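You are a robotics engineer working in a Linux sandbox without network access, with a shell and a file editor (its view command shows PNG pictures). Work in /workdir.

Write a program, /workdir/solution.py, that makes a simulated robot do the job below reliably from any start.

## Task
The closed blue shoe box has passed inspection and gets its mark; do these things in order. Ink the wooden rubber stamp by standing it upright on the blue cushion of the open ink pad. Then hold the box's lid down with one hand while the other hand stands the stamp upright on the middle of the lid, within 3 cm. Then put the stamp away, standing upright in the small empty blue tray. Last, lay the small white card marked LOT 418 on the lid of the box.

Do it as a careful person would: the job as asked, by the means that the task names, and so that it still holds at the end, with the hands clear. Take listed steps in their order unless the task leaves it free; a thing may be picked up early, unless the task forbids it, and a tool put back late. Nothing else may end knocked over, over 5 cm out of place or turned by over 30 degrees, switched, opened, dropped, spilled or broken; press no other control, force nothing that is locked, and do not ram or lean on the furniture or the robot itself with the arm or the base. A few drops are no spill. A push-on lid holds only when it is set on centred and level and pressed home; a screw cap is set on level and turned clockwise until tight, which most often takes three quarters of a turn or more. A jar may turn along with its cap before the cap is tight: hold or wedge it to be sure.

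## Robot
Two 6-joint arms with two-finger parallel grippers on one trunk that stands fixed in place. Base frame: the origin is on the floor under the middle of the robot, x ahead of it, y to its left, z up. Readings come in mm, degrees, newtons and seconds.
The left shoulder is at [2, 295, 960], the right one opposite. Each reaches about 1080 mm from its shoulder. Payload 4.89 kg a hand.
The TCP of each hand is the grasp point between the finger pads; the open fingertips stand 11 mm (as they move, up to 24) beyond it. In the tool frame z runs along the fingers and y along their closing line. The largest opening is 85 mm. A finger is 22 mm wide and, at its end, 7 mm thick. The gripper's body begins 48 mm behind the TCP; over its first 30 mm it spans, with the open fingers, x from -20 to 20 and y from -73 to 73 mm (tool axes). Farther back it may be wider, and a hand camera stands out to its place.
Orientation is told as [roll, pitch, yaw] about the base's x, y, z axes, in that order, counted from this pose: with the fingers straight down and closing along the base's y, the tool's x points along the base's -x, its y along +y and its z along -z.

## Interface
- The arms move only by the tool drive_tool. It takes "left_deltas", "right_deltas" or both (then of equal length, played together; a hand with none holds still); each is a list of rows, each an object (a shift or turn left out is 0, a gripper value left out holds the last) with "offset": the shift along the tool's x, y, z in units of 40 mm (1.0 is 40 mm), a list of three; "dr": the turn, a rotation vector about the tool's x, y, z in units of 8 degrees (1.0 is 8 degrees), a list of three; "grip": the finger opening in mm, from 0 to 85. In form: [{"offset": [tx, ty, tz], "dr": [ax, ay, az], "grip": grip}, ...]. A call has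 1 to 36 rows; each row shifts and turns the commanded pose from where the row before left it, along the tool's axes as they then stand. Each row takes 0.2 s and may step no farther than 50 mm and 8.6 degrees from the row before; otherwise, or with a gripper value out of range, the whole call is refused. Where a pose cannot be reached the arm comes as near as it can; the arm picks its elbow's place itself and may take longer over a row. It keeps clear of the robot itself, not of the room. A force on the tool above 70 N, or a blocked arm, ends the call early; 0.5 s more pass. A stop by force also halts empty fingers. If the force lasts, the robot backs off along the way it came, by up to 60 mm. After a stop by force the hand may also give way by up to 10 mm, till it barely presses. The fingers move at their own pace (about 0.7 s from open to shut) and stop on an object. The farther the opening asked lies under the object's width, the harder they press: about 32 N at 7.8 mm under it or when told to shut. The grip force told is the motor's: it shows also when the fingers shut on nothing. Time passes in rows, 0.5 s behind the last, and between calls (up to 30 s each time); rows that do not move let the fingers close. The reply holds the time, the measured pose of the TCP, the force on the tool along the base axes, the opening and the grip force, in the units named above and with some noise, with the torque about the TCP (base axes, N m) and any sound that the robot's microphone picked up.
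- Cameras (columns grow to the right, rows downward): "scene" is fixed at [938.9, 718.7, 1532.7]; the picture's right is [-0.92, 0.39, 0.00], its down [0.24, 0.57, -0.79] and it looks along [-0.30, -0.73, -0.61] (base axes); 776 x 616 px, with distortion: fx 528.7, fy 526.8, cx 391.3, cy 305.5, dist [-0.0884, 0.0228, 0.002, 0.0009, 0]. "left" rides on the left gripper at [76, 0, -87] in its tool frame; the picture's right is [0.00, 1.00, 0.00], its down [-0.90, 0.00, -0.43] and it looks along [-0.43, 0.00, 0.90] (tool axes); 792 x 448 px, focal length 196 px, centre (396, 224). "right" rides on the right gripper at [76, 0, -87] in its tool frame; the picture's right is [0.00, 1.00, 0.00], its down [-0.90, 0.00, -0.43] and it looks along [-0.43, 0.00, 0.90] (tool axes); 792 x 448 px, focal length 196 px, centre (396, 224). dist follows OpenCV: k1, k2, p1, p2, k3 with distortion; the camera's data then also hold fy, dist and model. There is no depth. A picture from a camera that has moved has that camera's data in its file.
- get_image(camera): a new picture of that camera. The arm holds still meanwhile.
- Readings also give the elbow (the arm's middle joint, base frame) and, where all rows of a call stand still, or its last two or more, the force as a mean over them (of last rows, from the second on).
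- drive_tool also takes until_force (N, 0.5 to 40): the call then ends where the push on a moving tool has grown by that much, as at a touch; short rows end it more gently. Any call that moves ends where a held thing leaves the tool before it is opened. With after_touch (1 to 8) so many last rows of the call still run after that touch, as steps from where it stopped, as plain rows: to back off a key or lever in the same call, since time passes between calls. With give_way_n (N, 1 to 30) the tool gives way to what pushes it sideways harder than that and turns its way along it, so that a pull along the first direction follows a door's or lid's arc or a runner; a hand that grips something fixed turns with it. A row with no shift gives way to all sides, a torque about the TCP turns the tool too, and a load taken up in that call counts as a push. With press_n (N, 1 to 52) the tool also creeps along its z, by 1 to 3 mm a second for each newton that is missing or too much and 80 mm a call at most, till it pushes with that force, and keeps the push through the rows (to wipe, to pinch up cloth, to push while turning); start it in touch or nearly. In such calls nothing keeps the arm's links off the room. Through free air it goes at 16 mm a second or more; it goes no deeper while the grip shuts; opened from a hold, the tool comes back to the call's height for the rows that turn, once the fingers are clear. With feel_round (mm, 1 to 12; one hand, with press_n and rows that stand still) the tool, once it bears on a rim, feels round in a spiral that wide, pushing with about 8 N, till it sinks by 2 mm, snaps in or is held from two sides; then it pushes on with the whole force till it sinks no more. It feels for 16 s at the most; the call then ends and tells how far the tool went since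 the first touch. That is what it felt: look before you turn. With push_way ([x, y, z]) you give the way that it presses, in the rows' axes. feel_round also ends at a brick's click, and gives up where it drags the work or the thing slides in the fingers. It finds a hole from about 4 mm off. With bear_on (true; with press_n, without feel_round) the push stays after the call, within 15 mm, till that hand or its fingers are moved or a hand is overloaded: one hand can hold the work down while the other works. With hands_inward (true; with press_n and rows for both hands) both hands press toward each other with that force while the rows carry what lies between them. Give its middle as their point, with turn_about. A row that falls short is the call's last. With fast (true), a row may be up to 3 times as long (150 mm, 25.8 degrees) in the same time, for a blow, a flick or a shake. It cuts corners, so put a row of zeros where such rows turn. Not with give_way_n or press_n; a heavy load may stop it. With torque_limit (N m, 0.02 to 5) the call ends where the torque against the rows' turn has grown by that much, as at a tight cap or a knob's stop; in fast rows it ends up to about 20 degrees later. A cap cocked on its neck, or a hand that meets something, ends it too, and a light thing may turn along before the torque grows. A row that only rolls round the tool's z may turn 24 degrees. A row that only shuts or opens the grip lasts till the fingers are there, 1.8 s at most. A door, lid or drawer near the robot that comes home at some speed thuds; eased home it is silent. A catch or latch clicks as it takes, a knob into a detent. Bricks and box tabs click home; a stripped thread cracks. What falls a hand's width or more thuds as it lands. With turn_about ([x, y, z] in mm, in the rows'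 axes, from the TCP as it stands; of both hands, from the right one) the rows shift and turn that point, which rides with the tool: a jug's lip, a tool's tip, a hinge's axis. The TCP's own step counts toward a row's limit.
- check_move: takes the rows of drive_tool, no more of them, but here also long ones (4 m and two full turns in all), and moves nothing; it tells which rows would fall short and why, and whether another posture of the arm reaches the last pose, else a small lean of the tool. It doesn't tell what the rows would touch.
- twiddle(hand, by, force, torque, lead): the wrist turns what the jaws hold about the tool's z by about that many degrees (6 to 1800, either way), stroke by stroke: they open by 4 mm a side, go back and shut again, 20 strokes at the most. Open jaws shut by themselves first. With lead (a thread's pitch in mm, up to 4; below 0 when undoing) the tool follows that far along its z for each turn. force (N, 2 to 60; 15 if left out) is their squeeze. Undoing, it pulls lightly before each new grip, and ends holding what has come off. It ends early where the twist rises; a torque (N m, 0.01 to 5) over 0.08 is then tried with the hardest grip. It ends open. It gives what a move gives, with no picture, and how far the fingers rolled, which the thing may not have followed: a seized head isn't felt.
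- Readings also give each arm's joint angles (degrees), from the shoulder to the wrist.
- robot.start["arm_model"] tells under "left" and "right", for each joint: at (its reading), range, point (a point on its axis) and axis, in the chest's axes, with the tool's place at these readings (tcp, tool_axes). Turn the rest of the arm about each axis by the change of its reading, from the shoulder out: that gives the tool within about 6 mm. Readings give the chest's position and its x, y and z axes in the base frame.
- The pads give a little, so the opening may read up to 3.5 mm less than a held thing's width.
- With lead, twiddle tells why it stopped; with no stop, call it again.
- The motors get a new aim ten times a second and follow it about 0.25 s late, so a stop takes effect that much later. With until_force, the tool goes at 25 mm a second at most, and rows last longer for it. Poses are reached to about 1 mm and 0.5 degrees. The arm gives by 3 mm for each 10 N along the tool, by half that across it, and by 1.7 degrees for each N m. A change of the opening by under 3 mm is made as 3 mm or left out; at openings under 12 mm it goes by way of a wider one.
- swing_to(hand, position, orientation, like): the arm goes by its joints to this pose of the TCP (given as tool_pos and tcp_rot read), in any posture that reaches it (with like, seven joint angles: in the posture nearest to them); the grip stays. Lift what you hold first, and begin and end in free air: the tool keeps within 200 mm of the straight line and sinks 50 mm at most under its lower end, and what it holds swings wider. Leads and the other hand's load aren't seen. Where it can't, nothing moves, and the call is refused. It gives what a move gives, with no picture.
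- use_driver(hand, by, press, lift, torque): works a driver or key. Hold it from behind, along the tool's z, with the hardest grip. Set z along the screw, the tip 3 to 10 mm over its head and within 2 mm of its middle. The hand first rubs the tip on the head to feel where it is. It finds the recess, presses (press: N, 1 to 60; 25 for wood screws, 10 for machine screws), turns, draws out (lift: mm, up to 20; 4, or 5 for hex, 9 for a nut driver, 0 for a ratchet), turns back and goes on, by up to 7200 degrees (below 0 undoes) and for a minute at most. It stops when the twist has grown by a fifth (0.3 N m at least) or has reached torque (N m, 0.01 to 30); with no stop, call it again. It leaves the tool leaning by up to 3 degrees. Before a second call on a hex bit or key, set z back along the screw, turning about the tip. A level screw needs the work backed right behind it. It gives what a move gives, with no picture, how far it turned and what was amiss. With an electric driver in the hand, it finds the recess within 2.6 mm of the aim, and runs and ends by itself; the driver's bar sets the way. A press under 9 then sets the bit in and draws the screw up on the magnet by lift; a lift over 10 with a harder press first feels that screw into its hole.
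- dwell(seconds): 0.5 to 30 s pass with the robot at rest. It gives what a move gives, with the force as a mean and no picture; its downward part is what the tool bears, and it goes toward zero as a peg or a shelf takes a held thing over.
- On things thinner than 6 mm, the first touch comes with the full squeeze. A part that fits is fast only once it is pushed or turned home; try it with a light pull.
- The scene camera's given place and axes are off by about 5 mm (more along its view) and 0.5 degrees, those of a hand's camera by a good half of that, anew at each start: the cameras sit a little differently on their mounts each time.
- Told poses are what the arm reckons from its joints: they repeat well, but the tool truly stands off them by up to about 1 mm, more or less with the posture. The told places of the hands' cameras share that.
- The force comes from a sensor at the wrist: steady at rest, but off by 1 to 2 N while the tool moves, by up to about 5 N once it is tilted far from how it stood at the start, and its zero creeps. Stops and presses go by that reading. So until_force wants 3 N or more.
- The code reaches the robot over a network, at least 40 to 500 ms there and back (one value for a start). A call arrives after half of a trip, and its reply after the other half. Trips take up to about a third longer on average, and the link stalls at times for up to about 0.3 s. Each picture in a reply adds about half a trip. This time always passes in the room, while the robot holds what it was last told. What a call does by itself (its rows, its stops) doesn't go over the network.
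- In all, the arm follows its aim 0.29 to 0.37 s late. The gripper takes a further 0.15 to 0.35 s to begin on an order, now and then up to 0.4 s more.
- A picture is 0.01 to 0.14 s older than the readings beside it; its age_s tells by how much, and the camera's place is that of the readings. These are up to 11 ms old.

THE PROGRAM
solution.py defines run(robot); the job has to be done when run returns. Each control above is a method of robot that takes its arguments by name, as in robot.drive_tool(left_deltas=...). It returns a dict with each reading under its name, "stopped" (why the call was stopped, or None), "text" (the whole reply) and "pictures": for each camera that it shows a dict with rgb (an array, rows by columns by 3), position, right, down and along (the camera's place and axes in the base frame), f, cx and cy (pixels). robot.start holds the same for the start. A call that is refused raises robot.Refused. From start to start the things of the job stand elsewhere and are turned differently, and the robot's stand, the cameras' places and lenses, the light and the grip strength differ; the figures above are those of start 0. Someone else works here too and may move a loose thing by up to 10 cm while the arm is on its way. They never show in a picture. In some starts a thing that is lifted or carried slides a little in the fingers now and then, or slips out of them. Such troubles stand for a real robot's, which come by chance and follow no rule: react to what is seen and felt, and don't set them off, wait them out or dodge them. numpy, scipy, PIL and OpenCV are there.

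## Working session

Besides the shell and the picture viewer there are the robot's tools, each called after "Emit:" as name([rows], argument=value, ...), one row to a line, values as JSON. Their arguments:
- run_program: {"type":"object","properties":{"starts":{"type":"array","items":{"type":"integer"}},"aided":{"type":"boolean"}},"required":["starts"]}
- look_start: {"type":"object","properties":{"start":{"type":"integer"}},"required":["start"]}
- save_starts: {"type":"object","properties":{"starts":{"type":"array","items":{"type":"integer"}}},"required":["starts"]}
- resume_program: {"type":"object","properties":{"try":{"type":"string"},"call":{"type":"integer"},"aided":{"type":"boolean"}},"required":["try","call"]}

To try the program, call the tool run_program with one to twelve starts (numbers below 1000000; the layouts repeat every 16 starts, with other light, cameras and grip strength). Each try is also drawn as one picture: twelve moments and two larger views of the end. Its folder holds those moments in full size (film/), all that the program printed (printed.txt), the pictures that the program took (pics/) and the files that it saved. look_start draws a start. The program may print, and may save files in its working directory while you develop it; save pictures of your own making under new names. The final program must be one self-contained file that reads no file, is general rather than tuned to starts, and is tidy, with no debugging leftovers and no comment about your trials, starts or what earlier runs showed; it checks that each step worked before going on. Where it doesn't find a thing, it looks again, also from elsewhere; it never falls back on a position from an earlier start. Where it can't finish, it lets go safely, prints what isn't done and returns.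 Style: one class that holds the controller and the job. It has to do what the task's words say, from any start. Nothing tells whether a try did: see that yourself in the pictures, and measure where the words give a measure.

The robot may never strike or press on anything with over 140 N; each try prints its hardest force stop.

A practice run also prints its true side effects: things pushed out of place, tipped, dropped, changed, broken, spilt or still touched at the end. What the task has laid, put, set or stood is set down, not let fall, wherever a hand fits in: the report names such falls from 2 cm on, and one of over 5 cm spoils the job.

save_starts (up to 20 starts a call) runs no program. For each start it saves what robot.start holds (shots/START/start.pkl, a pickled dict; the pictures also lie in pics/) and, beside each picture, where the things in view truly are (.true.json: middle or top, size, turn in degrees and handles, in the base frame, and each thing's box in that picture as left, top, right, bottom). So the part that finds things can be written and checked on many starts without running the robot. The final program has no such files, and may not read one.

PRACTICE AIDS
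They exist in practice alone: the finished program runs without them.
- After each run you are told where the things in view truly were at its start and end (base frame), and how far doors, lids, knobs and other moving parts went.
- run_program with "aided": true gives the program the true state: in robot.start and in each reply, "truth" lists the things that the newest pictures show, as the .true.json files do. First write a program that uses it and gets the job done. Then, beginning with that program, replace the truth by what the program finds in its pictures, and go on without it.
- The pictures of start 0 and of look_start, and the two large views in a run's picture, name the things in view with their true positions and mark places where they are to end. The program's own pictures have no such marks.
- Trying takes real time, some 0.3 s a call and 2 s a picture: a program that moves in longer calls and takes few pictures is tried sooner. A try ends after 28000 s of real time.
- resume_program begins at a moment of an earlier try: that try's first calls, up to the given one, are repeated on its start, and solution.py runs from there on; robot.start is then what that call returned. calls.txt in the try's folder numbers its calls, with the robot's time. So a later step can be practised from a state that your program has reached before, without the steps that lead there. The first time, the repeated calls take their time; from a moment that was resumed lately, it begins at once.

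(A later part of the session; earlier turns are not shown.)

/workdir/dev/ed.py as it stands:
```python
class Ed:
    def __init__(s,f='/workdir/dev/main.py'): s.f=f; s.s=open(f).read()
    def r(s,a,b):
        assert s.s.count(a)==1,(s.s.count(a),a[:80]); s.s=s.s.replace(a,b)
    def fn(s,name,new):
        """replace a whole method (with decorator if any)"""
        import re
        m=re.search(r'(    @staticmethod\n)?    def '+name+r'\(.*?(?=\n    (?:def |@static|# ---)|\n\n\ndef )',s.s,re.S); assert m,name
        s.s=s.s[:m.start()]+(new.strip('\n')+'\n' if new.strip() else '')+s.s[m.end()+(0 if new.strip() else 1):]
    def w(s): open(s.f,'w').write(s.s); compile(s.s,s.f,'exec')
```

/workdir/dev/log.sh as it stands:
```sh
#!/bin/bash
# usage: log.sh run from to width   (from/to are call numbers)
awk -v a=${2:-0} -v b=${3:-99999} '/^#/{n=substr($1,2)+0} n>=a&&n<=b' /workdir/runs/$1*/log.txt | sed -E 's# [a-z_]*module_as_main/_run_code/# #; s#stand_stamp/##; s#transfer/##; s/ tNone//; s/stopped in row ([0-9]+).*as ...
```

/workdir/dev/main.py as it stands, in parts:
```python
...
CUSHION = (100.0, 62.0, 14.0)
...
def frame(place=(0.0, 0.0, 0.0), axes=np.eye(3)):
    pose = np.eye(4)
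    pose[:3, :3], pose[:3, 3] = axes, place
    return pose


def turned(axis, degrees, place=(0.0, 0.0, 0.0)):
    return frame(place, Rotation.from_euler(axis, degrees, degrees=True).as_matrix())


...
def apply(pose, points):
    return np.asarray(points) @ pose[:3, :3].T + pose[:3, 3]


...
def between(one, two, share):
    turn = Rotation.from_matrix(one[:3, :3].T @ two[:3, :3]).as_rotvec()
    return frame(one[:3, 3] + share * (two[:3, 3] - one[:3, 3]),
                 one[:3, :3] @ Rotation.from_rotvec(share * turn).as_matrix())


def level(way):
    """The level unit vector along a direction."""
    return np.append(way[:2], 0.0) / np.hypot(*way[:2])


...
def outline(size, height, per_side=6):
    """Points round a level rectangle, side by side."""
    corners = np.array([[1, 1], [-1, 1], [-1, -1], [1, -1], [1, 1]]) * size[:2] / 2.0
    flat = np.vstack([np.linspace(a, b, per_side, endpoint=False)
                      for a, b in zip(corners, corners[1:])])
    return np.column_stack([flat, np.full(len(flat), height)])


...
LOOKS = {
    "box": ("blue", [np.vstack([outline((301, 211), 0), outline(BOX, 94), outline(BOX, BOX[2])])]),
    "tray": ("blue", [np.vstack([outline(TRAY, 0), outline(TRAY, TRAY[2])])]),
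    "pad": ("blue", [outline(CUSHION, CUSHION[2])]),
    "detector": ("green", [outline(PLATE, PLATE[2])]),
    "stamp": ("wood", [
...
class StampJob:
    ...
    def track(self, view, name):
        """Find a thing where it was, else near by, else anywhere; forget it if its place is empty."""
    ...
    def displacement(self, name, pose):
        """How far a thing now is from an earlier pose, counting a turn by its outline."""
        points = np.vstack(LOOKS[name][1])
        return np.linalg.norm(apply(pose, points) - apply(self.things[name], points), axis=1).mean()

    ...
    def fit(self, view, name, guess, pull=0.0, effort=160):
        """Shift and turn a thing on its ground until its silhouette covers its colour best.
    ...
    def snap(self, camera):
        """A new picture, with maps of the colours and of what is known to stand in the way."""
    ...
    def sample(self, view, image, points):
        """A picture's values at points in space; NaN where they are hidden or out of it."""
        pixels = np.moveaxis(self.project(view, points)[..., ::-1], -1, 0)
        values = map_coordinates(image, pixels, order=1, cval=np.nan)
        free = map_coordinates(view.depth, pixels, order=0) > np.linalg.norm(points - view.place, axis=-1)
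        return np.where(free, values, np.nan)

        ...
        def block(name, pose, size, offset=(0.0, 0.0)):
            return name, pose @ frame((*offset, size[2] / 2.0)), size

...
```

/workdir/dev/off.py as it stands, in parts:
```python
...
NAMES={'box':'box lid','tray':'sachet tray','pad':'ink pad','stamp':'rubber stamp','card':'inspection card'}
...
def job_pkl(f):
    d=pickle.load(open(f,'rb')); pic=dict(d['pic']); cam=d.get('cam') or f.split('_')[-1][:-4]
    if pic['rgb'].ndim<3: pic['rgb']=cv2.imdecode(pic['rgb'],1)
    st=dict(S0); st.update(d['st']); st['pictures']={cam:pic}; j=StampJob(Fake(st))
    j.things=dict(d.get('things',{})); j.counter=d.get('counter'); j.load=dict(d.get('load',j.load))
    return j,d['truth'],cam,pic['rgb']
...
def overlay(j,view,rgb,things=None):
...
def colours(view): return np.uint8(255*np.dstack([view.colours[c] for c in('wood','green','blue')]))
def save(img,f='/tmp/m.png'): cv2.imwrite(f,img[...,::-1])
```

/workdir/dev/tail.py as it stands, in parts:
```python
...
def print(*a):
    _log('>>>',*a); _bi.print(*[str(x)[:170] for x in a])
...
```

```bash
cd /workdir/dev; ./log.sh 009_start19 66 80 170; echo; ./log.sh 009_start25 54 76 170; cat > t4.py <<'E'
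from cardv import *
import re
ims=[]
L=open('/workdir/runs/009_start25/log.txt').read().split('\n')
ns=[int(L[i-2].split()[0][1:]) for i,l in enumerate(L) if 'not where it was' in l]
fs=[glob.glob(f'/workdir/runs/009_start25/c{n:03d}*')[0] for n in ns]+sorted(glob.glob('/workdir/runs/009_start19/c07*'))[3:5]
for f in fs:
    j,t,cam,rgb=job_pkl(f); v=j.snap(cam); ims.append(overlay(j,v,rgb))
    r=j.fit(v,'stamp',j.things['stamp'],1.); print(f,r.match,r.seen)
save(np.vstack([np.hstack(ims[:2]),np.hstack(ims[2:4])]))
E
./py t4.py
```

```text
#66 carry_stamp/lower_stamp/unmoved right 
     look 0.1s tray d(-4,2,-0deg)
      held: off [-1,-1,-1] tilt 0 yaw -1
#67 t132.2 carry_stamp/let_go/set_fingers  r 2r p[795.9,267,927.9] F[-1.6,0.7,0.5] o62.4 q[30,64,42,147,69,158] 
#68 t134.6 carry_stamp/let_go/glide  r 8r p[771.2,224,977.3] F[-1.4,0.6,-0.5] o62.4 q[29,53,56,149,68,156] 
#69 carry_stamp right 
     look 0.1s tray d(-3,2,-0deg); pad d(-9,11,0deg); stamp d(-3,4,1deg) true[796,267,903]
>>> done: putting the stamp away
#70 find_card/see_card left 
     see_card 0.6s False m.73/- card d(1,-5,0deg) true[804,17,860] edge 628.1 over -139.7
#71 find_card/see_card right 
     see_card 0.9s False m-/-/-/- card d(1,-5,0deg) true[804,17,860] edge 628.1 over -139.7
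#72 t143.3 find_card/viewpoints  r 26r p[690.2,13.3,1064.8] F[-0.6,0.8,1.1] o62.4 q[29,27,80,133,104,26] 
#73 find_card/see_card right 
     see_card 1.0s True m.88/-/.88/.88 card d(-1,-5,0deg) true[804,17,860] edge 631.0 over -134.9
>>> laying the card on the lid: no free way for the card to the counter's edge
#74 find_card/see_card left 
     see_card 0.7s False m.67/- card d(1,-4,-0deg) true[804,17,860] edge 631.0 over -136.7
#75 find_card/see_card right 
     see_card 1.0s True m.88/-/.88/.88 card d(-1,-5,0deg) true[804,17,860] edge 631.1 over -134.9
#76 t182.9 find_card/viewpoints  l 30r p[625.8,114.8,974] F[-0.4,-0.8,0.3] o0.0 q[10,23,127,209,72,170] 
#77 find_card/see_card left 
     see_card 1.1s True m.89/-/.89/.89 card d(1,3,0deg) true[804,17,860] edge 632.4 over -135.7
>>> laying the card on the lid: no free way for the card to the counter's edge
#78 find_card/see_card left 
     see_card 0.8s True m.91/- card d(1,3,0deg) true[804,17,860] edge 632.5 over -135.6
#79 t215.3 find_card/viewpoints  l 1r p[627.3,122.2,975.4] F[-0.8,-0.9,0.3] o0.0 q[8,23,128,209,71,169] 
#80 find_card/see_card left 
     see_card 1.1s True m.89/-/.90/.90 card d(1,4,0deg) true[804,17,860] edge 632.6 over -135.5
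>>> laying the card on the lid: no free way for the card to the counter's edge

#54 pick_stamp/confirm right 
     look 0.3s box d(0,-0,0deg); stamp d(11,5,-11deg) true[712,-257,1028]
#55 t114.3 pick_stamp/glide  r 4r p[691.5,-257.9,1075.6] F[-1.2,2.1,3.3] o62.9 q[-1,10,119,184,81,-6] 
#56 t116.3 pick_stamp/glide  r 6r p[722.8,-251.2,1052.1] F[-1,2.2,3.4] o62.9 q[0,16,116,186,82,-6] 
#57 pick_stamp/confirm right 
     look 0.1s box d(-1,3,2deg)
>>> putting the stamp away: the stamp is not where it was seen
#58 survey left 
     look 0.3s box d(-2,1,1deg)
#59 survey right 
     look 0.1s box d(-4,4,3deg)
#60 survey/search_places scene 
#61 t121.9 survey/viewpoints  r 12r p[707.8,-500,1192.9] F[-0.5,-0.2,0.9] o62.9 q[-19,22,56,78,90,-19] 
#62 survey right 
     look 0.3s box d(-2,7,2deg); stamp d(1,10,0deg) true[711,-281,1028]
     plan_transfer 1.0s ('right','tray',[10,125,-0])
#63 t126.7 pick_stamp/travel  r 12r p[656.1,-281.2,1091.8] F[-0.6,2,2.9] o62.9 q[-4,3,124,181,78,-8] 
#64 pick_stamp/confirm right 
     look 0.3s box d(-3,4,2deg); stamp d(10,3,-13deg) true[711,-281,1028]
#65 t128.9 pick_stamp/glide  r 4r p[688.5,-284.5,1074.6] F[-0.6,1.9,3] o62.9 q[-4,8,121,184,78,-8] 
#66 t131.1 pick_stamp/glide  r 6r p[720.6,-277.1,1051.9] F[-1,1.7,3.5] o62.9 q[-3,15,117,186,79,-8] 
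#67 pick_stamp/confirm right 
     look 0.1s box d(-5,2,2deg)
>>> putting the stamp away: the stamp is not where it was seen
#68 survey left 
     look 0.4s box d(-3,-0,2deg)
#69 survey right 
     look 0.1s box d(-5,-1,2deg)
#70 survey/search_places scene 
#71 t136.8 survey/viewpoints  r 12r p[707.7,-500.7,1192.5] F[-0.7,-0.3,0.3] o62.9 q[-19,21,57,79,90,-19] 
#72 survey right 
     look 0.4s box d(-3,4,2deg); stamp d(0,9,1deg) true[710,-301,1028]
#73 t139.5 release_lid/glide  l 6r p[702.1,-103.1,1060.2] F[-0.7,1,-0.6] o0.0 q[21,33,74,133,59,-47] 
#74 t143.9 release_lid/park/travel  l 18r p[440.1,299.6,1210.8] F[0.1,-0.3,-0.1] o0.0 q[-2,-15,93,78,90,-2] 
     plan_transfer 1.0s ('left','tray',[-60,140,180])
#75 t148.2 park/travel  r 12r p[439.5,-299.1,1210.4] F[-0.1,-0.4,-0.1] o62.9 q[-2,-15,93,78,90,-2] 
#76 t150.2 pick_stamp/travel/set_fingers  l 2r p[439.9,299.7,1210.9] F[0.1,-0.1,-0.2] o61.9 q[-2,-15,93,78,90,-2] 
/workdir/runs/009_start25/c057_right.pkl 0.5864885 1.0
/workdir/runs/009_start25/c067_right.pkl 0.6378878 1.0
/workdir/runs/009_start19/c074_left.pkl 0.0 0.0
/workdir/runs/009_start19/c075_right.pkl 0.74224025 1.0
```

View /tmp/m.png

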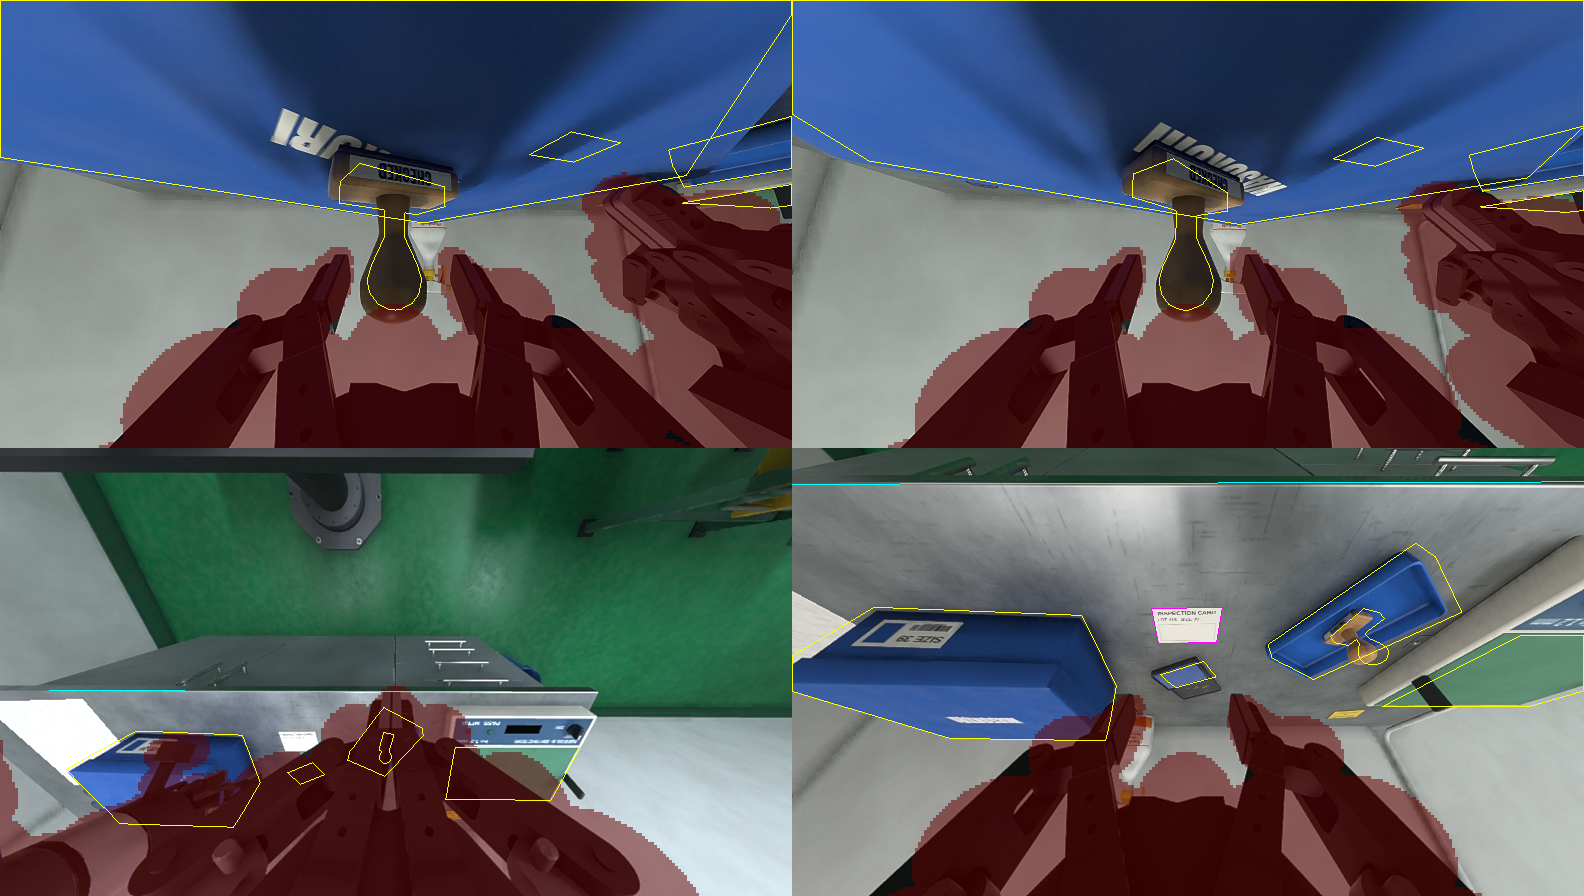

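```bash
cd /workdir/dev; cat > replay.py <<'E'
from cardv import *
from multiprocessing import Pool
def truthpose(t,n):
    x=t.get(NAMES[n]); return None if x is None else np.array(x.get('top',x.get('centre')))[:2]
def one(run):
    things={}; E={n:[] for n in('box','tray','pad')}; lid=np.zeros(3); votes=[]
    for f in sorted(glob.glob(run+'/c*.pkl')):
        d=pickle.load(open(f,'rb'))
        if d['cam']=='scene' or d['counter'] is None or 'card' in d['things'] or any(l and l[0]=='card' for l in d['load'].values()): continue
        j,t,cam,rgb=job_pkl(f); keep={k:v for k,v in j.things.items() if k in('stamp','detector')}; j.things=dict(things,**keep)
        if hasattr(j,'pad_lid'): j.pad_lid=lid
        v=j.snap(cam)
        for n in E: j.track(v,n)
        things={k:v for k,v in j.things.items() if k in E}
        if hasattr(j,'pad_lid') and 'ink pad' in t:
            lid=j.pad_lid; votes.append(round(float(lid@turned('z',t['ink pad']['yaw'])[:3,1]),1))
        for n in E:
            if n in things and truthpose(t,n) is not None: E[n].append(np.linalg.norm(things[n][:2,3]-truthpose(t,n)))
    return E,votes
runs=sorted(sum([glob.glob(f'/workdir/runs/{a}*') for a in sys.argv[1:]],[]))
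with Pool(2) as p: R=p.map(one,runs)
for n in('box','tray','pad'):
    print(n,np.percentile(sum([r[0][n] for r in R],[]),[50,75,90,99,100]).round(1))
print([(r[1][1],r[1][3],min(r[1][1:]),r[1][-1]) for r in R if len(r[1])>3])
E
time ./py replay.py 008 009
cat > e1.py <<'E'
from ed import Ed
e=Ed()
e.r('''            if pose is not None and name == "box" and name in self.things and self.displacement(name, pose) < 25:
                pose = between(known, pose, 0.35)       # no single view shows all of the box well
        if pose is not None:
            self.things[name] = pose
        return pose is not None
''','''        if pose is not None:
            self.update(view, name, pose)
        return pose is not None

    def update(self, view, name, pose):
        """Take in a sighting. Of a station that stands still, close and steep views count most."""
        if name != "stamp" and name in self.things and self.displacement(name, pose) < 25:
            sights = view.place - apply(pose, LOOKS[name][1][0])
            trust = 200.0 * sights[:, 2].min() / np.sum(sights ** 2, axis=1).max()
            pose = between(self.things[name], pose, np.clip(trust, 0.0, 0.7))
        self.things[name] = pose
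        if name == "pad":
            sides = [pose @ frame((0, side * PAD_LID[1], 0)) for side in (-1, 1)]
            shades = [self.sample(view, view.light, apply(side, outline((60, 30), 8.0))).mean() for side in sides]
            self.pad_lid = self.pad_lid + np.nan_to_num(shades[0] - shades[1]) * pose[:3, 1]
''')
e.r('''CARD = (105.0''','''PAD_LID = (110.0, 72.0, 10.0)               # lies open along a long side of the cushion
CARD = (105.0''')
e.r('''        self.load = dict.fromkeys''','''        self.pad_lid = np.zeros(3)              # evidence of the way from the cushion to its dark lid
        self.load = dict.fromkeys''')
e.r('''            blocks += [block("pad", self.things["pad"], (110, 72, 10), (0, side * 72)) for side in (-1, 1)]''',
'''            pad = self.things["pad"]
            blocks += [block("pad", pad, PAD_LID, (0, side * PAD_LID[1])) for side in (-1, 1)
                       if side * pad[:3, 1] @ self.pad_lid > -1.0]''')
e.r('''"pad": (110, 72, CUSHION[2])''','''"pad": (*PAD_LID[:2], CUSHION[2])''')
e.w()
E
./py e1.py; time ./py replay.py 008 009
```

```text
box [ 4.2  6.5 11.2 14.1 17. ]
tray [ 4.6  6.9 10.7 15.1 15.1]
pad [ 3.8  5.7  7.9 13.7 16.3]
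[]
box [ 4.4  7.  12.1 16.2 17. ]
tray [ 4.2  6.6  9.9 11.1 15.5]
pad [3.2 4.2 5.5 7.8 9.2]
[(0.8, 1.0, 0.8, 6.1), (1.1, 1.1, 1.1, 1.9), (1.4, 1.4, 1.4, 1.4), (1.3, 3.4, 1.3, 5.8), (0.7, 0.7, 0.7, 3.6), (1.0, 1.4, 1.0, 3.4), (1.6, 1.6, 1.6, 4.0), (1.3, 1.3, 1.3, 3.1), (1.3, 3.4, 1.3, 5.7), (0.8, 0.8, 0.8, 1.4), (1.3, 1.3, 1.3, 2.0), (0.8, 1.9, 0.8, 5.2), (1.1, 1.1, 1.1, 2.4), (0.4, 1.0, 0.4, 1.0), (1.3, 2.1, 1.3, 3.4), (0.9, 1.5, 0.9, 4.2), (1.6, 1.6, 1.6, 3.9), (0.7, 1.3, 0.7, 3.0)]
real	0m26.806s
user	0m48.235s
sys	0m0.747s

real	0m26.291s
user	0m47.947s
sys	0m0.418s
```

```bash
cd /workdir/dev; sed -i 's/@ self.pad_lid > -1.0\]/@ self.pad_lid > -0.7]/' main.py; cat > t4.py <<'E'
from cardv import *
out=[]
for run in sorted(glob.glob('/workdir/runs/00[89]*')):
    for f in sorted(glob.glob(run+'/c*.pkl'))[:14]:
        j,t,cam,rgb=job_pkl(f)
        if cam=='scene' or j.counter is None or 'box lid' not in t: continue
        b=t['box lid']; T=turned('z',b['yaw'],(*b['centre'][:2],860.)); j.things['box']=T; v=j.snap(cam); r=j.fit(v,'box',T,1.)
        if r.seen>.25 and r.match>.78 and np.linalg.norm(T[:3,3]-v.place)<650:
            e=r.pose[:3,3]-T[:3,3]; u=level(T[:3,3]-v.place); out.append((np.linalg.norm(e),e@u,f,r.seen,np.linalg.norm((T[:3,3]-v.place)[:2])))
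A=np.array([(o[0],o[1],o[3],o[4]) for o in out]); print(len(A))
for lo,hi in((0,120),(120,220),(220,320),(320,420),(420,700)):
    m=(A[:,3]>=lo)&(A[:,3]<hi); print(lo,hi,m.sum(),'err',A[m,0].mean().round(1),'away',A[m,1].mean().round(1),A[m,1].std().round(1))
ims=[];used=set()
for o in sorted(out,key=lambda o:-o[0]):
    if o[2].split('/')[-2] in used or o[3]<.6: continue
    used.add(o[2].split('/')[-2]); j,t,cam,rgb=job_pkl(o[2]); b=t['box lid']; T=turned('z',b['yaw'],(*b['centre'][:2],860.)); j.things={'box':T}; v=j.snap(cam); im=overlay(j,v,rgb)
    cv2.drawContours(im,cv2.findContours(np.uint8(v.colours['blue']>.5),cv2.RETR_LIST,cv2.CHAIN_APPROX_NONE)[0],-1,(255,0,255)); ims.append(im); print(o[2][14:],round(o[0]),round(o[1]))
    if len(ims)==4: break
save(np.vstack([np.hstack(ims[:2]),np.hstack(ims[2:4])]))
E
./py t4.py
```

```text
132
0 120 43 err 5.0 away -1.7 3.6
120 220 10 err 3.8 away -0.7 4.3
220 320 30 err 6.6 away 1.9 6.4
320 420 43 err 5.8 away 2.2 4.8
420 700 6 err 5.9 away -0.8 6.2
009_start17/c003_left.pkl 17 -15
009_start19/c003_left.pkl 13 -13
008_start10/c037_right.pkl 13 -11
009_start18/c003_left.pkl 13 -9
```

View /tmp/m.png

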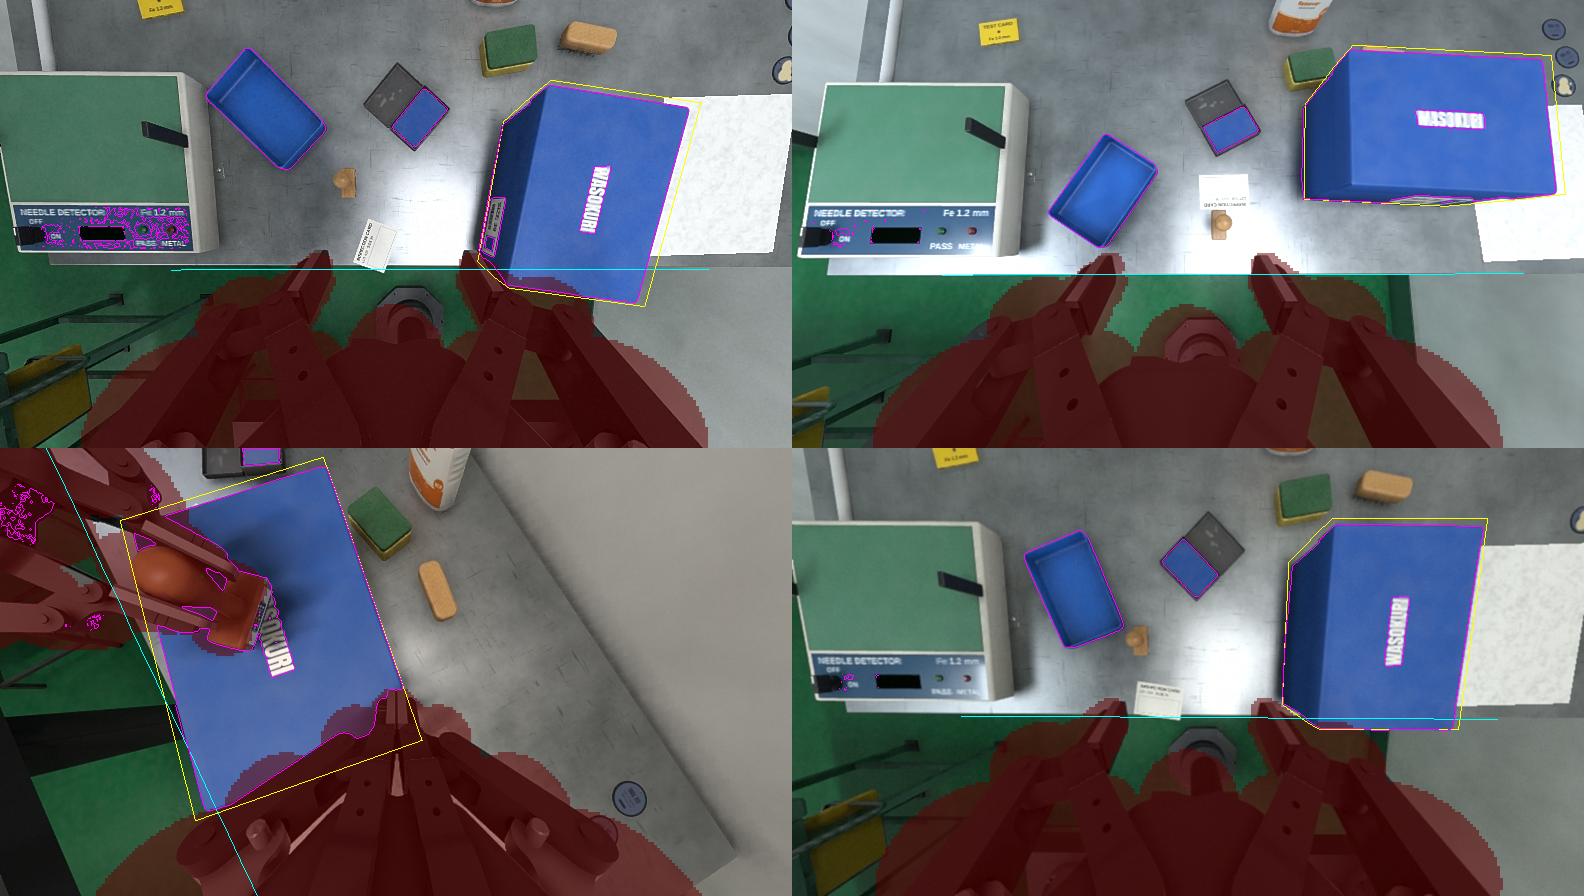

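```bash
cd /workdir/dev; wc -l main.py; sed -n 1,420p main.py
```

```text
1412 main.py
"""Ink the stamp, stamp the shoe box, put the stamp away and lay the card on the lid.

Lengths are in mm, angles in degrees, forces in N. A pose is a 4 x 4 matrix in the base frame;
the pose of a thing is that of the middle of its underside.
"""
from itertools import chain, product
from types import SimpleNamespace

import cv2
import numpy as np
from scipy.ndimage import map_coordinates
from scipy.optimize import minimize
from scipy.spatial.distance import cdist
from scipy.spatial.transform import Rotation

HANDS = ("left", "right")
OTHER = {"left": "right", "right": "left"}
SIDE = {"left": 1.0, "right": -1.0}
UP = np.array([0.0, 0.0, 1.0])
FINGERS_DOWN = np.diag([-1.0, 1.0, -1.0])
CAMERA = np.array([76.0, 0.0, -87.0])       # a hand camera's place in its tool frame
FREE_RAY = np.array([-0.22, 0.0, 0.975])    # its line of sight just past the fingertips
TIP = 24.0                                  # shut fingertips beyond the TCP

COUNTER = 860.0
BOX = (309.0, 219.0, 130.0)
TRAY = (128.0, 198.0, 30.0)
CUSHION = (100.0, 62.0, 14.0)
PAD_LID = (110.0, 72.0, 10.0)               # lies open along a long side of the cushion
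CARD = (105.0, 74.0, 1.0)
PLATE = (226.0, 332.0, 52.0)                # the green top of the needle detector
BLOCK = (62.0, 30.0, 22.0)                  # the foot of the stamp
KNOB = np.array([0.0, 0.0, 62.0])
KNOB_RADIUS = 15.5
STANDING_HEIGHT = {"pad": CUSHION[2], "box": BOX[2], "tray": 3.0, "counter": 0.0}

MARGIN = 14.0                               # kept between a travelling arm and the things
ARM_GAP = 20.0                              # kept between the two arms on top of that
KNOB_OPENING = 62.0
FINGER_LAG = 3.0                            # by which a dragging fingertip trails its aim
GOOD_MATCH = 0.78                           # overlap of a silhouette with its colour in a picture
FAIR_MATCH = 0.7                            # the same, for a thing that is expected there
CARD_MATCH = 0.57                           # correlation of the card's face with a picture
CARD_SLANT = (30, 58)                       # lines of sight to the card, from the vertical
MARGINAL = 1000.0                           # cost of a pose that leaves no room for corrections
TRIES = 8


def frame(place=(0.0, 0.0, 0.0), axes=np.eye(3)):
    pose = np.eye(4)
    pose[:3, :3], pose[:3, 3] = axes, place
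    return pose


def turned(axis, degrees, place=(0.0, 0.0, 0.0)):
    return frame(place, Rotation.from_euler(axis, degrees, degrees=True).as_matrix())


def aimed(heading, lean, roll):
    """Tool leaning from straight down toward a heading; roll 0 has the camera underneath."""
    return turned("ZYZ", [heading, 180.0 - lean, roll])


def moved(pose, shift):
    return frame(shift) @ pose


def apply(pose, points):
    return np.asarray(points) @ pose[:3, :3].T + pose[:3, 3]


def local(pose, points):
    return (np.asarray(points) - pose[:3, 3]) @ pose[:3, :3]


def apart(one, two):
    """Distance and angle between two poses."""
    cosine = (np.trace(one[:3, :3].T @ two[:3, :3]) - 1.0) / 2.0
    return np.linalg.norm(one[:3, 3] - two[:3, 3]), np.degrees(np.arccos(np.clip(cosine, -1, 1)))


def between(one, two, share):
    turn = Rotation.from_matrix(one[:3, :3].T @ two[:3, :3]).as_rotvec()
    return frame(one[:3, 3] + share * (two[:3, 3] - one[:3, 3]),
                 one[:3, :3] @ Rotation.from_rotvec(share * turn).as_matrix())


def level(way):
    """The level unit vector along a direction."""
    return np.append(way[:2], 0.0) / np.hypot(*way[:2])


def yaw_of(pose):
    return np.degrees(np.arctan2(pose[1, 0], pose[0, 0]))


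def outline(size, height, per_side=6):
    """Points round a level rectangle, side by side."""
    corners = np.array([[1, 1], [-1, 1], [-1, -1], [1, -1], [1, 1]]) * size[:2] / 2.0
    flat = np.vstack([np.linspace(a, b, per_side, endpoint=False)
                      for a, b in zip(corners, corners[1:])])
    return np.column_stack([flat, np.full(len(flat), height)])


def lattice(half, step):
    """A square of level points, as the rows and columns of a picture."""
    ticks = step * np.arange(-int(half / step), int(half / step) + 1)
    return np.stack([*np.meshgrid(ticks, ticks), np.zeros((len(ticks),) * 2)], axis=-1)


def ring(radius, height):
    angles = np.linspace(0.0, 2.0 * np.pi, 12, endpoint=False)
    return np.column_stack([radius * np.cos(angles), radius * np.sin(angles), np.full(12, height)])


# What is looked for: its colour, and its shape as convex clouds of points.
LOOKS = {
    "box": ("blue", [np.vstack([outline((301, 211), 0), outline(BOX, 94), outline(BOX, BOX[2])])]),
    "tray": ("blue", [np.vstack([outline(TRAY, 0), outline(TRAY, TRAY[2])])]),
    "pad": ("blue", [outline(CUSHION, CUSHION[2])]),
    "detector": ("green", [outline(PLATE, PLATE[2])]),
    "stamp": ("wood", [
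        np.vstack([outline((58, 28), 5, 2), outline((58, 28), 18, 2)]),
        np.vstack([ring(6, 18), ring(6, 42)]),
        np.vstack([ring(6, 38)] + [ring(KNOB_RADIUS * np.cos(a), KNOB[2] + KNOB_RADIUS * np.sin(a))
                                   for a in np.radians([-30, 0, 25, 50, 75])])]),
}
# The ways in which the stamp can rest on a level top: upright, on a side, on an end.
STAMP_RESTS = (frame(), turned("x", 90, (0, 39, 15.5)), turned("y", 108, (-39, 0, 35)))
STAMP_BALLS = np.array([(x, 0, 12, 15) for x in (-20, 0, 20)] + [(0, 0, 36, 9), (*KNOB, KNOB_RADIUS)])
# The card's face, painted in this order: middle, size and log brightness of paper, words and frame.
CARD_PRINT = (((0, 0), CARD[:2], 0.0), ((-15.5, 27.9), (59, 7), -0.3), ((30.8, 27.9), (28, 7), -0.3),
              ((-31.4, 15.8), (30.5, 6), -0.14), ((4.7, 15.8), (28.5, 6), -0.14),
              ((0, -12.6), (93, 38.4), -0.15), ((0, -12.6), (91, 36.4), 0.0))
CARD_BALLS = np.column_stack([outline(CARD, 0.5, 3), np.full(12, 0.5)])


class StampJob:
    """Controller of both arms, and the job that they do."""

    def __init__(self, robot):
        self.robot = robot
        self.readings = dict(robot.start)
        self.things = {}                        # name: pose, for all that has been found
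        self.counter = None                     # on the counter's front edge, x pointing inward
        self.pad_lid = np.zeros(3)              # evidence of the way from the cushion to its dark lid
        self.load = dict.fromkeys(HANDS)        # name and pose in the tool frame of what is held
        self.holder = None                      # the hand that is pressing on the lid
        self.free_force = np.zeros(3)           # what that hand felt before it pressed
        self.read_arm_model()

    # ------------------------------------------------------------------ the job

    def run(self):
        steps = [("inking the stamp", lambda: self.stand_stamp("pad")),
                 ("stamping the lid", lambda: self.stand_stamp("box")),
                 ("putting the stamp away", lambda: self.stand_stamp("tray")),
                 ("laying the card on the lid", self.lay_card)]
        while steps and self.persist(*steps[0]):
            print("done:", steps.pop(0)[0])
        for hand in HANDS:
            self.persist(f"clearing the {hand} hand", lambda: self.clear_away(hand), tries=2)
        if steps:
            print("not done:", ", ".join(name for name, _ in steps))

    def persist(self, name, step, tries=TRIES):
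        """Repeat a step until it goes through. Each step starts from what is seen and felt."""
        for _ in range(tries):
            try:
                step()
                return True
            except (RuntimeError, self.robot.Refused) as trouble:
                print(f"{name}: {trouble}")
        return False

    def clear_away(self, hand):
        self.empty_hands()
        self.release_lid()
        self.park(hand)

    def empty_hands(self):
        """Set down whatever an unfinished move has left in a hand."""
        for hand in HANDS:
            if self.holds(hand, "stamp"):
                self.carry_stamp(hand, "counter")
            elif self.holds(hand, "card"):
                self.put_card_down(hand, "counter")

    # ------------------------------------------------------------------ the stamp

    def stand_stamp(self, station):
        """Stand the stamp on a station, by way of another one where one grip won't reach."""
        self.empty_hands()
        for _ in range(4):
            self.survey("box", "tray", "pad", "stamp")
            if station == "box" or self.station_of_stamp() != "box":
                self.release_lid()
            hand, grip, target = self.plan_transfer(station)
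            if self.holder is None:
                self.park(OTHER[hand])
            self.pick_stamp(hand, grip)
            self.carry_stamp(hand, target)
            if target == station:
                return
        raise RuntimeError("the stamp does not get within reach of its place")

    def plan_transfer(self, station):
        """Choose the hand, its grip on the knob and the station to go to next."""
        here = self.station_of_stamp()
        for target in (station, "pad", "counter"):
            if target != station and target == here:
                continue
            plans = [self.best_grip(hand, target) for hand in HANDS if hand != self.holder]
            for plan in sorted(filter(None, plans), key=lambda plan: plan.cost):
                if target != "box" or self.plan_hold(plan.hand, plan.placing) is not None:
                    return plan.hand, plan.grip, target
            if self.holder:
                self.release_lid()
                return self.plan_transfer(station)
        place = self.things.pop("stamp")[:3, 3]
        next(self.viewpoints(self.free_hands(place), place, (0, 45), 260.0), None)
        raise RuntimeError("no grip on the stamp is in reach")

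    def best_grip(self, hand, target):
        """The cheapest free grip from which the stamp can be stood on the target, if any."""
        stamp, places = self.things["stamp"], self.stamp_places(target)
        grips = np.array([self.knob_grip(aimed(*angles)) for angles
                          in product(range(-180, 180, 10), range(10, 60, 5), (0, 180))])
        joints = self.solve(hand, grips, 1)
        costs = (self.strain(joints) + self.strain(self.solve(hand, frame(25 * UP) @ grips, 1))
                 + 60.0 * np.hypot(grips[:, 0, 2], grips[:, 1, 2]) + 25.0 * (grips[:, 2, 0] < 0)
                 + 0.05 * np.abs(joints - self.joints(hand)).sum(axis=1))
        ignore = ("stamp",) if self.holder else ("stamp", "other arm")
        best, limit = None, MARGINAL
        for index in self.cheapest(costs):
            grip, cost = grips[index], costs[index]
            if cost >= limit:
                break
            reach_in = [grip @ frame(-back * UP) for back in (0, 35, 70)]
            if (self.gap(hand, reach_in, KNOB_OPENING, ignore) < 3
                    or self.ball_gap(self.hand_balls(grip, 2 * KNOB_RADIUS), stamp, STAMP_BALLS[:3]) < 2):
                continue
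            placing = self.best_placing(hand, np.linalg.inv(grip) @ stamp, joints[index], places, limit - cost)
            if placing:
                limit = cost + placing[0]
                best = SimpleNamespace(cost=limit, hand=hand, grip=grip, placing=placing[1])
        return best

    def knob_grip(self, attitude):
        """Tool pose with the knob between the pads and the fingertips off the ground."""
        knob = apply(self.things["stamp"], KNOB)
        axis = attitude[:3, 2]
        lowest = knob[2] + 22.0 * axis[2] - 11.0 * abs(attitude[2, 0])
        short = max(0.0, self.ground(knob) + 4.0 - lowest)
        return moved(attitude, knob + short * axis / axis[2])

    def stamp_places(self, target):
        """Upright poses that the stamp may take on a target, and their costs.

        lift leads to the pose to come down from; shared weighs the room left for the other hand.
        """
        if target == "counter":
            spots = self.free_spots(50.0)
        else:
            slack = {"pad": (0,), "box": (0, 8, 14), "tray": (0, 15)}[target]
            spots = [(moved(self.things[target], (-off * np.cos(a), -off * np.sin(a), 0)), 2.0 * off)
                     for off in slack for a in np.radians((-40, 0, 40) if off else (0,))]
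        yaws = [(yaw, abs(skew)) for skew in (0, -4, 4, -8, 8) for yaw in (skew, 180 + skew)]
        if target != "pad":
            yaws = [(yaw, 0.0) for yaw in range(0, 360, 8)]
        turns = np.array([turned("z", yaw, STANDING_HEIGHT[target] * UP) for yaw, _ in yaws])
        return SimpleNamespace(
            poses=np.concatenate([spot @ turns for spot, _ in spots]),
            costs=np.concatenate([cost + 3.0 * np.array([skew for _, skew in yaws]) for _, cost in spots]),
            lift=frame((TRAY[2] + 14.0 if target == "tray" else 24.0) * UP),
            shared=60.0 if target == "box" else 0.0)

    def best_placing(self, hand, in_hand, joints_before, places, limit=np.inf):
        """The cheapest free tool pose that stands the held stamp on one of the places, and its cost."""
        tools = places.poses @ np.linalg.inv(in_hand)
        joints = self.solve(hand, places.lift @ tools, 1)
        roll = np.abs(joints[:, 5] - joints_before[5])
        costs = (places.costs + self.strain(joints) + self.strain(self.solve(hand, tools, 1))
                 + 0.1 * roll + MARGINAL * (roll > 185) + places.shared * (1.0 + SIDE[hand] * tools[:, 1, 2]))
        best = None
        for index in self.cheapest(costs)[:40]:
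            tool, cost = tools[index], costs[index]
            if cost >= limit:
                break
            gap = self.gap(hand, [tool, places.lift @ tool, tool @ frame(-70 * UP)], KNOB_OPENING,
                           ("stamp", "other arm"))
            cost += np.inf if gap < 2 else MARGINAL if gap < 10 else 2.0 * max(0.0, 25.0 - gap)
            if cost < limit:
                best, limit = (cost, tool), cost
        return best

    def pick_stamp(self, hand, grip):
        """Close in on the knob by sight, grip it and lift the stamp."""
        self.travel(hand, grip @ frame(-70 * UP), KNOB_OPENING)
        self.confirm(hand, "stamp", 25.0)
        grip = self.knob_grip(frame(axes=grip[:3, :3]))
        self.glide(hand, grip @ frame(-40 * UP))
        self.glide(hand, grip, step=12)
        self.confirm(hand, "stamp", 6.0)
        self.set_fingers(hand, 0)
        stamp = self.things.pop("stamp")
        if abs(self.opening(hand) - 2 * KNOB_RADIUS) > 6:
            self.let_go(hand)
            raise RuntimeError("the fingers did not close on the knob")
        centring = local(self.pose(hand), apply(stamp, KNOB))[1]
        self.load[hand] = "stamp", frame((0, -centring, 0)) @ np.linalg.inv(self.pose(hand)) @ stamp
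        self.glide(hand, self.raised(hand, self.pose(hand), 25.0), step=10)

    def carry_stamp(self, hand, target):
        """Stand the held stamp on the target, press it, let it go and see that it stands."""
        if not any(self.lower_stamp(hand, target) for _ in range(4)):
            raise RuntimeError(f"the {target} does not stay where it was seen")
        if target in ("pad", "box"):
            self.press(hand, 6.0, [self.pose(hand)] * 5)
        standing = self.pose(hand) @ self.load[hand][1]
        ground = COUNTER + STANDING_HEIGHT[target]
        self.things["stamp"] = turned("z", yaw_of(standing), (*standing[:2, 3], ground))
        self.let_go(hand)
        if "stamp" not in self.look(hand):
            self.things.pop("stamp", None)
        self.survey("box", "tray", "pad", "stamp")
        if self.station_of_stamp() != target and target != "counter":
            raise RuntimeError(f"the stamp is not standing on the {target}")
        if target == "box" and not self.lid_is_held():
            raise RuntimeError("the lid was not held down")

    def lower_stamp(self, hand, target):
        """Bring the held stamp down on the target; False if the target has moved meanwhile."""
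        self.release_lid()
        self.survey("box", "tray", "pad")
        station, places = self.things.get(target), self.stamp_places(target)
        placing = self.best_placing(hand, self.load[hand][1], self.joints(hand), places)
        if placing is None:
            raise RuntimeError(f"the {target} is out of reach in this grip")
        tool, hover = placing[1], places.lift @ placing[1]
        self.make_way(OTHER[hand], self.sweep(hand, [tool, hover], KNOB_OPENING))
        aside = moved(hover, 30.0 * UP - 70.0 * level(tool[:3, 0]))
        peek = target == "pad" and self.gap(hand, [aside], self.opening(hand)) > MARGIN
        self.travel(hand, aside if peek else hover)
        if not self.unmoved(hand, target, station, 15.0):
            return False
        if target == "box":
            self.hold_lid(hand, tool)
            if not self.unmoved(hand, target, station, 20.0):
                return False
        if target != "counter":
            tool = moved(tool, self.things[target][:3, 3] - station[:3, 3])
            station, hover = self.things[target], places.lift @ tool
        self.travel(hand, hover)
        self.touch_down(hand, tool, 16.0)
        if self.unmoved(hand, target, station, 8.0):
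            return True
        self.glide(hand, hover, step=10)
        return False

    def let_go(self, hand):
        self.load[hand] = None
        self.set_fingers(hand, KNOB_OPENING)
        self.glide(hand, self.pose(hand) @ frame(-70 * UP), step=15)

    def station_of_stamp(self):
        """The station on which the stamp stands properly, if any."""
        stamp = self.things["stamp"]
        if stamp[2, 2] < np.cos(np.radians(10)):
            return None
        foot = apply(stamp, outline(BLOCK, 0, 1))
        for name, size in (("pad", np.add(CUSHION, 3)), ("tray", TRAY)):
            if np.all(np.abs(local(self.things[name], foot))[:, :2] < np.divide(size[:2], 2)):
                return name
        return "box" if np.hypot(*local(self.things["box"], stamp[:3, 3])[:2]) < 24 else None

    # ------------------------------------------------------------------ holding the lid

    def plan_hold(self, stamper, placing):
        """A pose for the other hand's shut fingers on the lid, well clear of the stamping arm."""
        hand = OTHER[stamper]
        stamping = [placing, moved(placing, 25 * UP), placing @ frame(-70 * UP)]
        keep_off = self.sweep(stamper, stamping, KNOB_OPENING)
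        spots = apply(self.things["box"], outline(np.subtract(BOX, 56), BOX[2], 4))
        tools, costs = self.fingertip_poses(hand, spots, range(0, 70, 10))
        best, limit, ample = None, MARGINAL, 100.0
        for index in self.cheapest(costs):
            tool, cost = tools[index], costs[index]
            if cost >= limit:
                break
            room = self.ball_gap(self.sweep(hand, [tool, moved(tool, 50 * UP)], 0.0), frame(), keep_off)
            cost += max(0.0, ample - room)
            if room > ARM_GAP + MARGIN and cost < limit and self.gap(
                    hand, [moved(tool, 15 * UP), moved(tool, 50 * UP)], 0.0, ("other arm",)) > 8:
                best, limit = tool, cost
        return best

    def hold_lid(self, stamper, placing):
        """Press on the lid with the hand that doesn't stamp."""
        hand, tool = OTHER[stamper], self.plan_hold(stamper, placing)
        if tool is None:
            raise RuntimeError("no place for the hand on the lid")
        self.travel(hand, moved(tool, 50 * UP), 0.0)
        self.confirm(hand, "box", 18.0)
        self.touch_down(hand, tool, 8.0)
        self.free_force = self.force(hand)
        self.holder = hand
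        self.press(hand, 8.0, [self.pose(hand)] * 6, bear_on=True)
        if not self.lid_is_held():
            raise RuntimeError("the hand does not bear on the lid")

    def lid_is_held(self):
        if self.holder is None:
            return False
        self.note(self.robot.dwell(seconds=0.6))
        return self.force(self.holder)[2] - self.free_force[2] > 3.0

    def release_lid(self):
        hand, self.holder = self.holder, None
        if hand:
```

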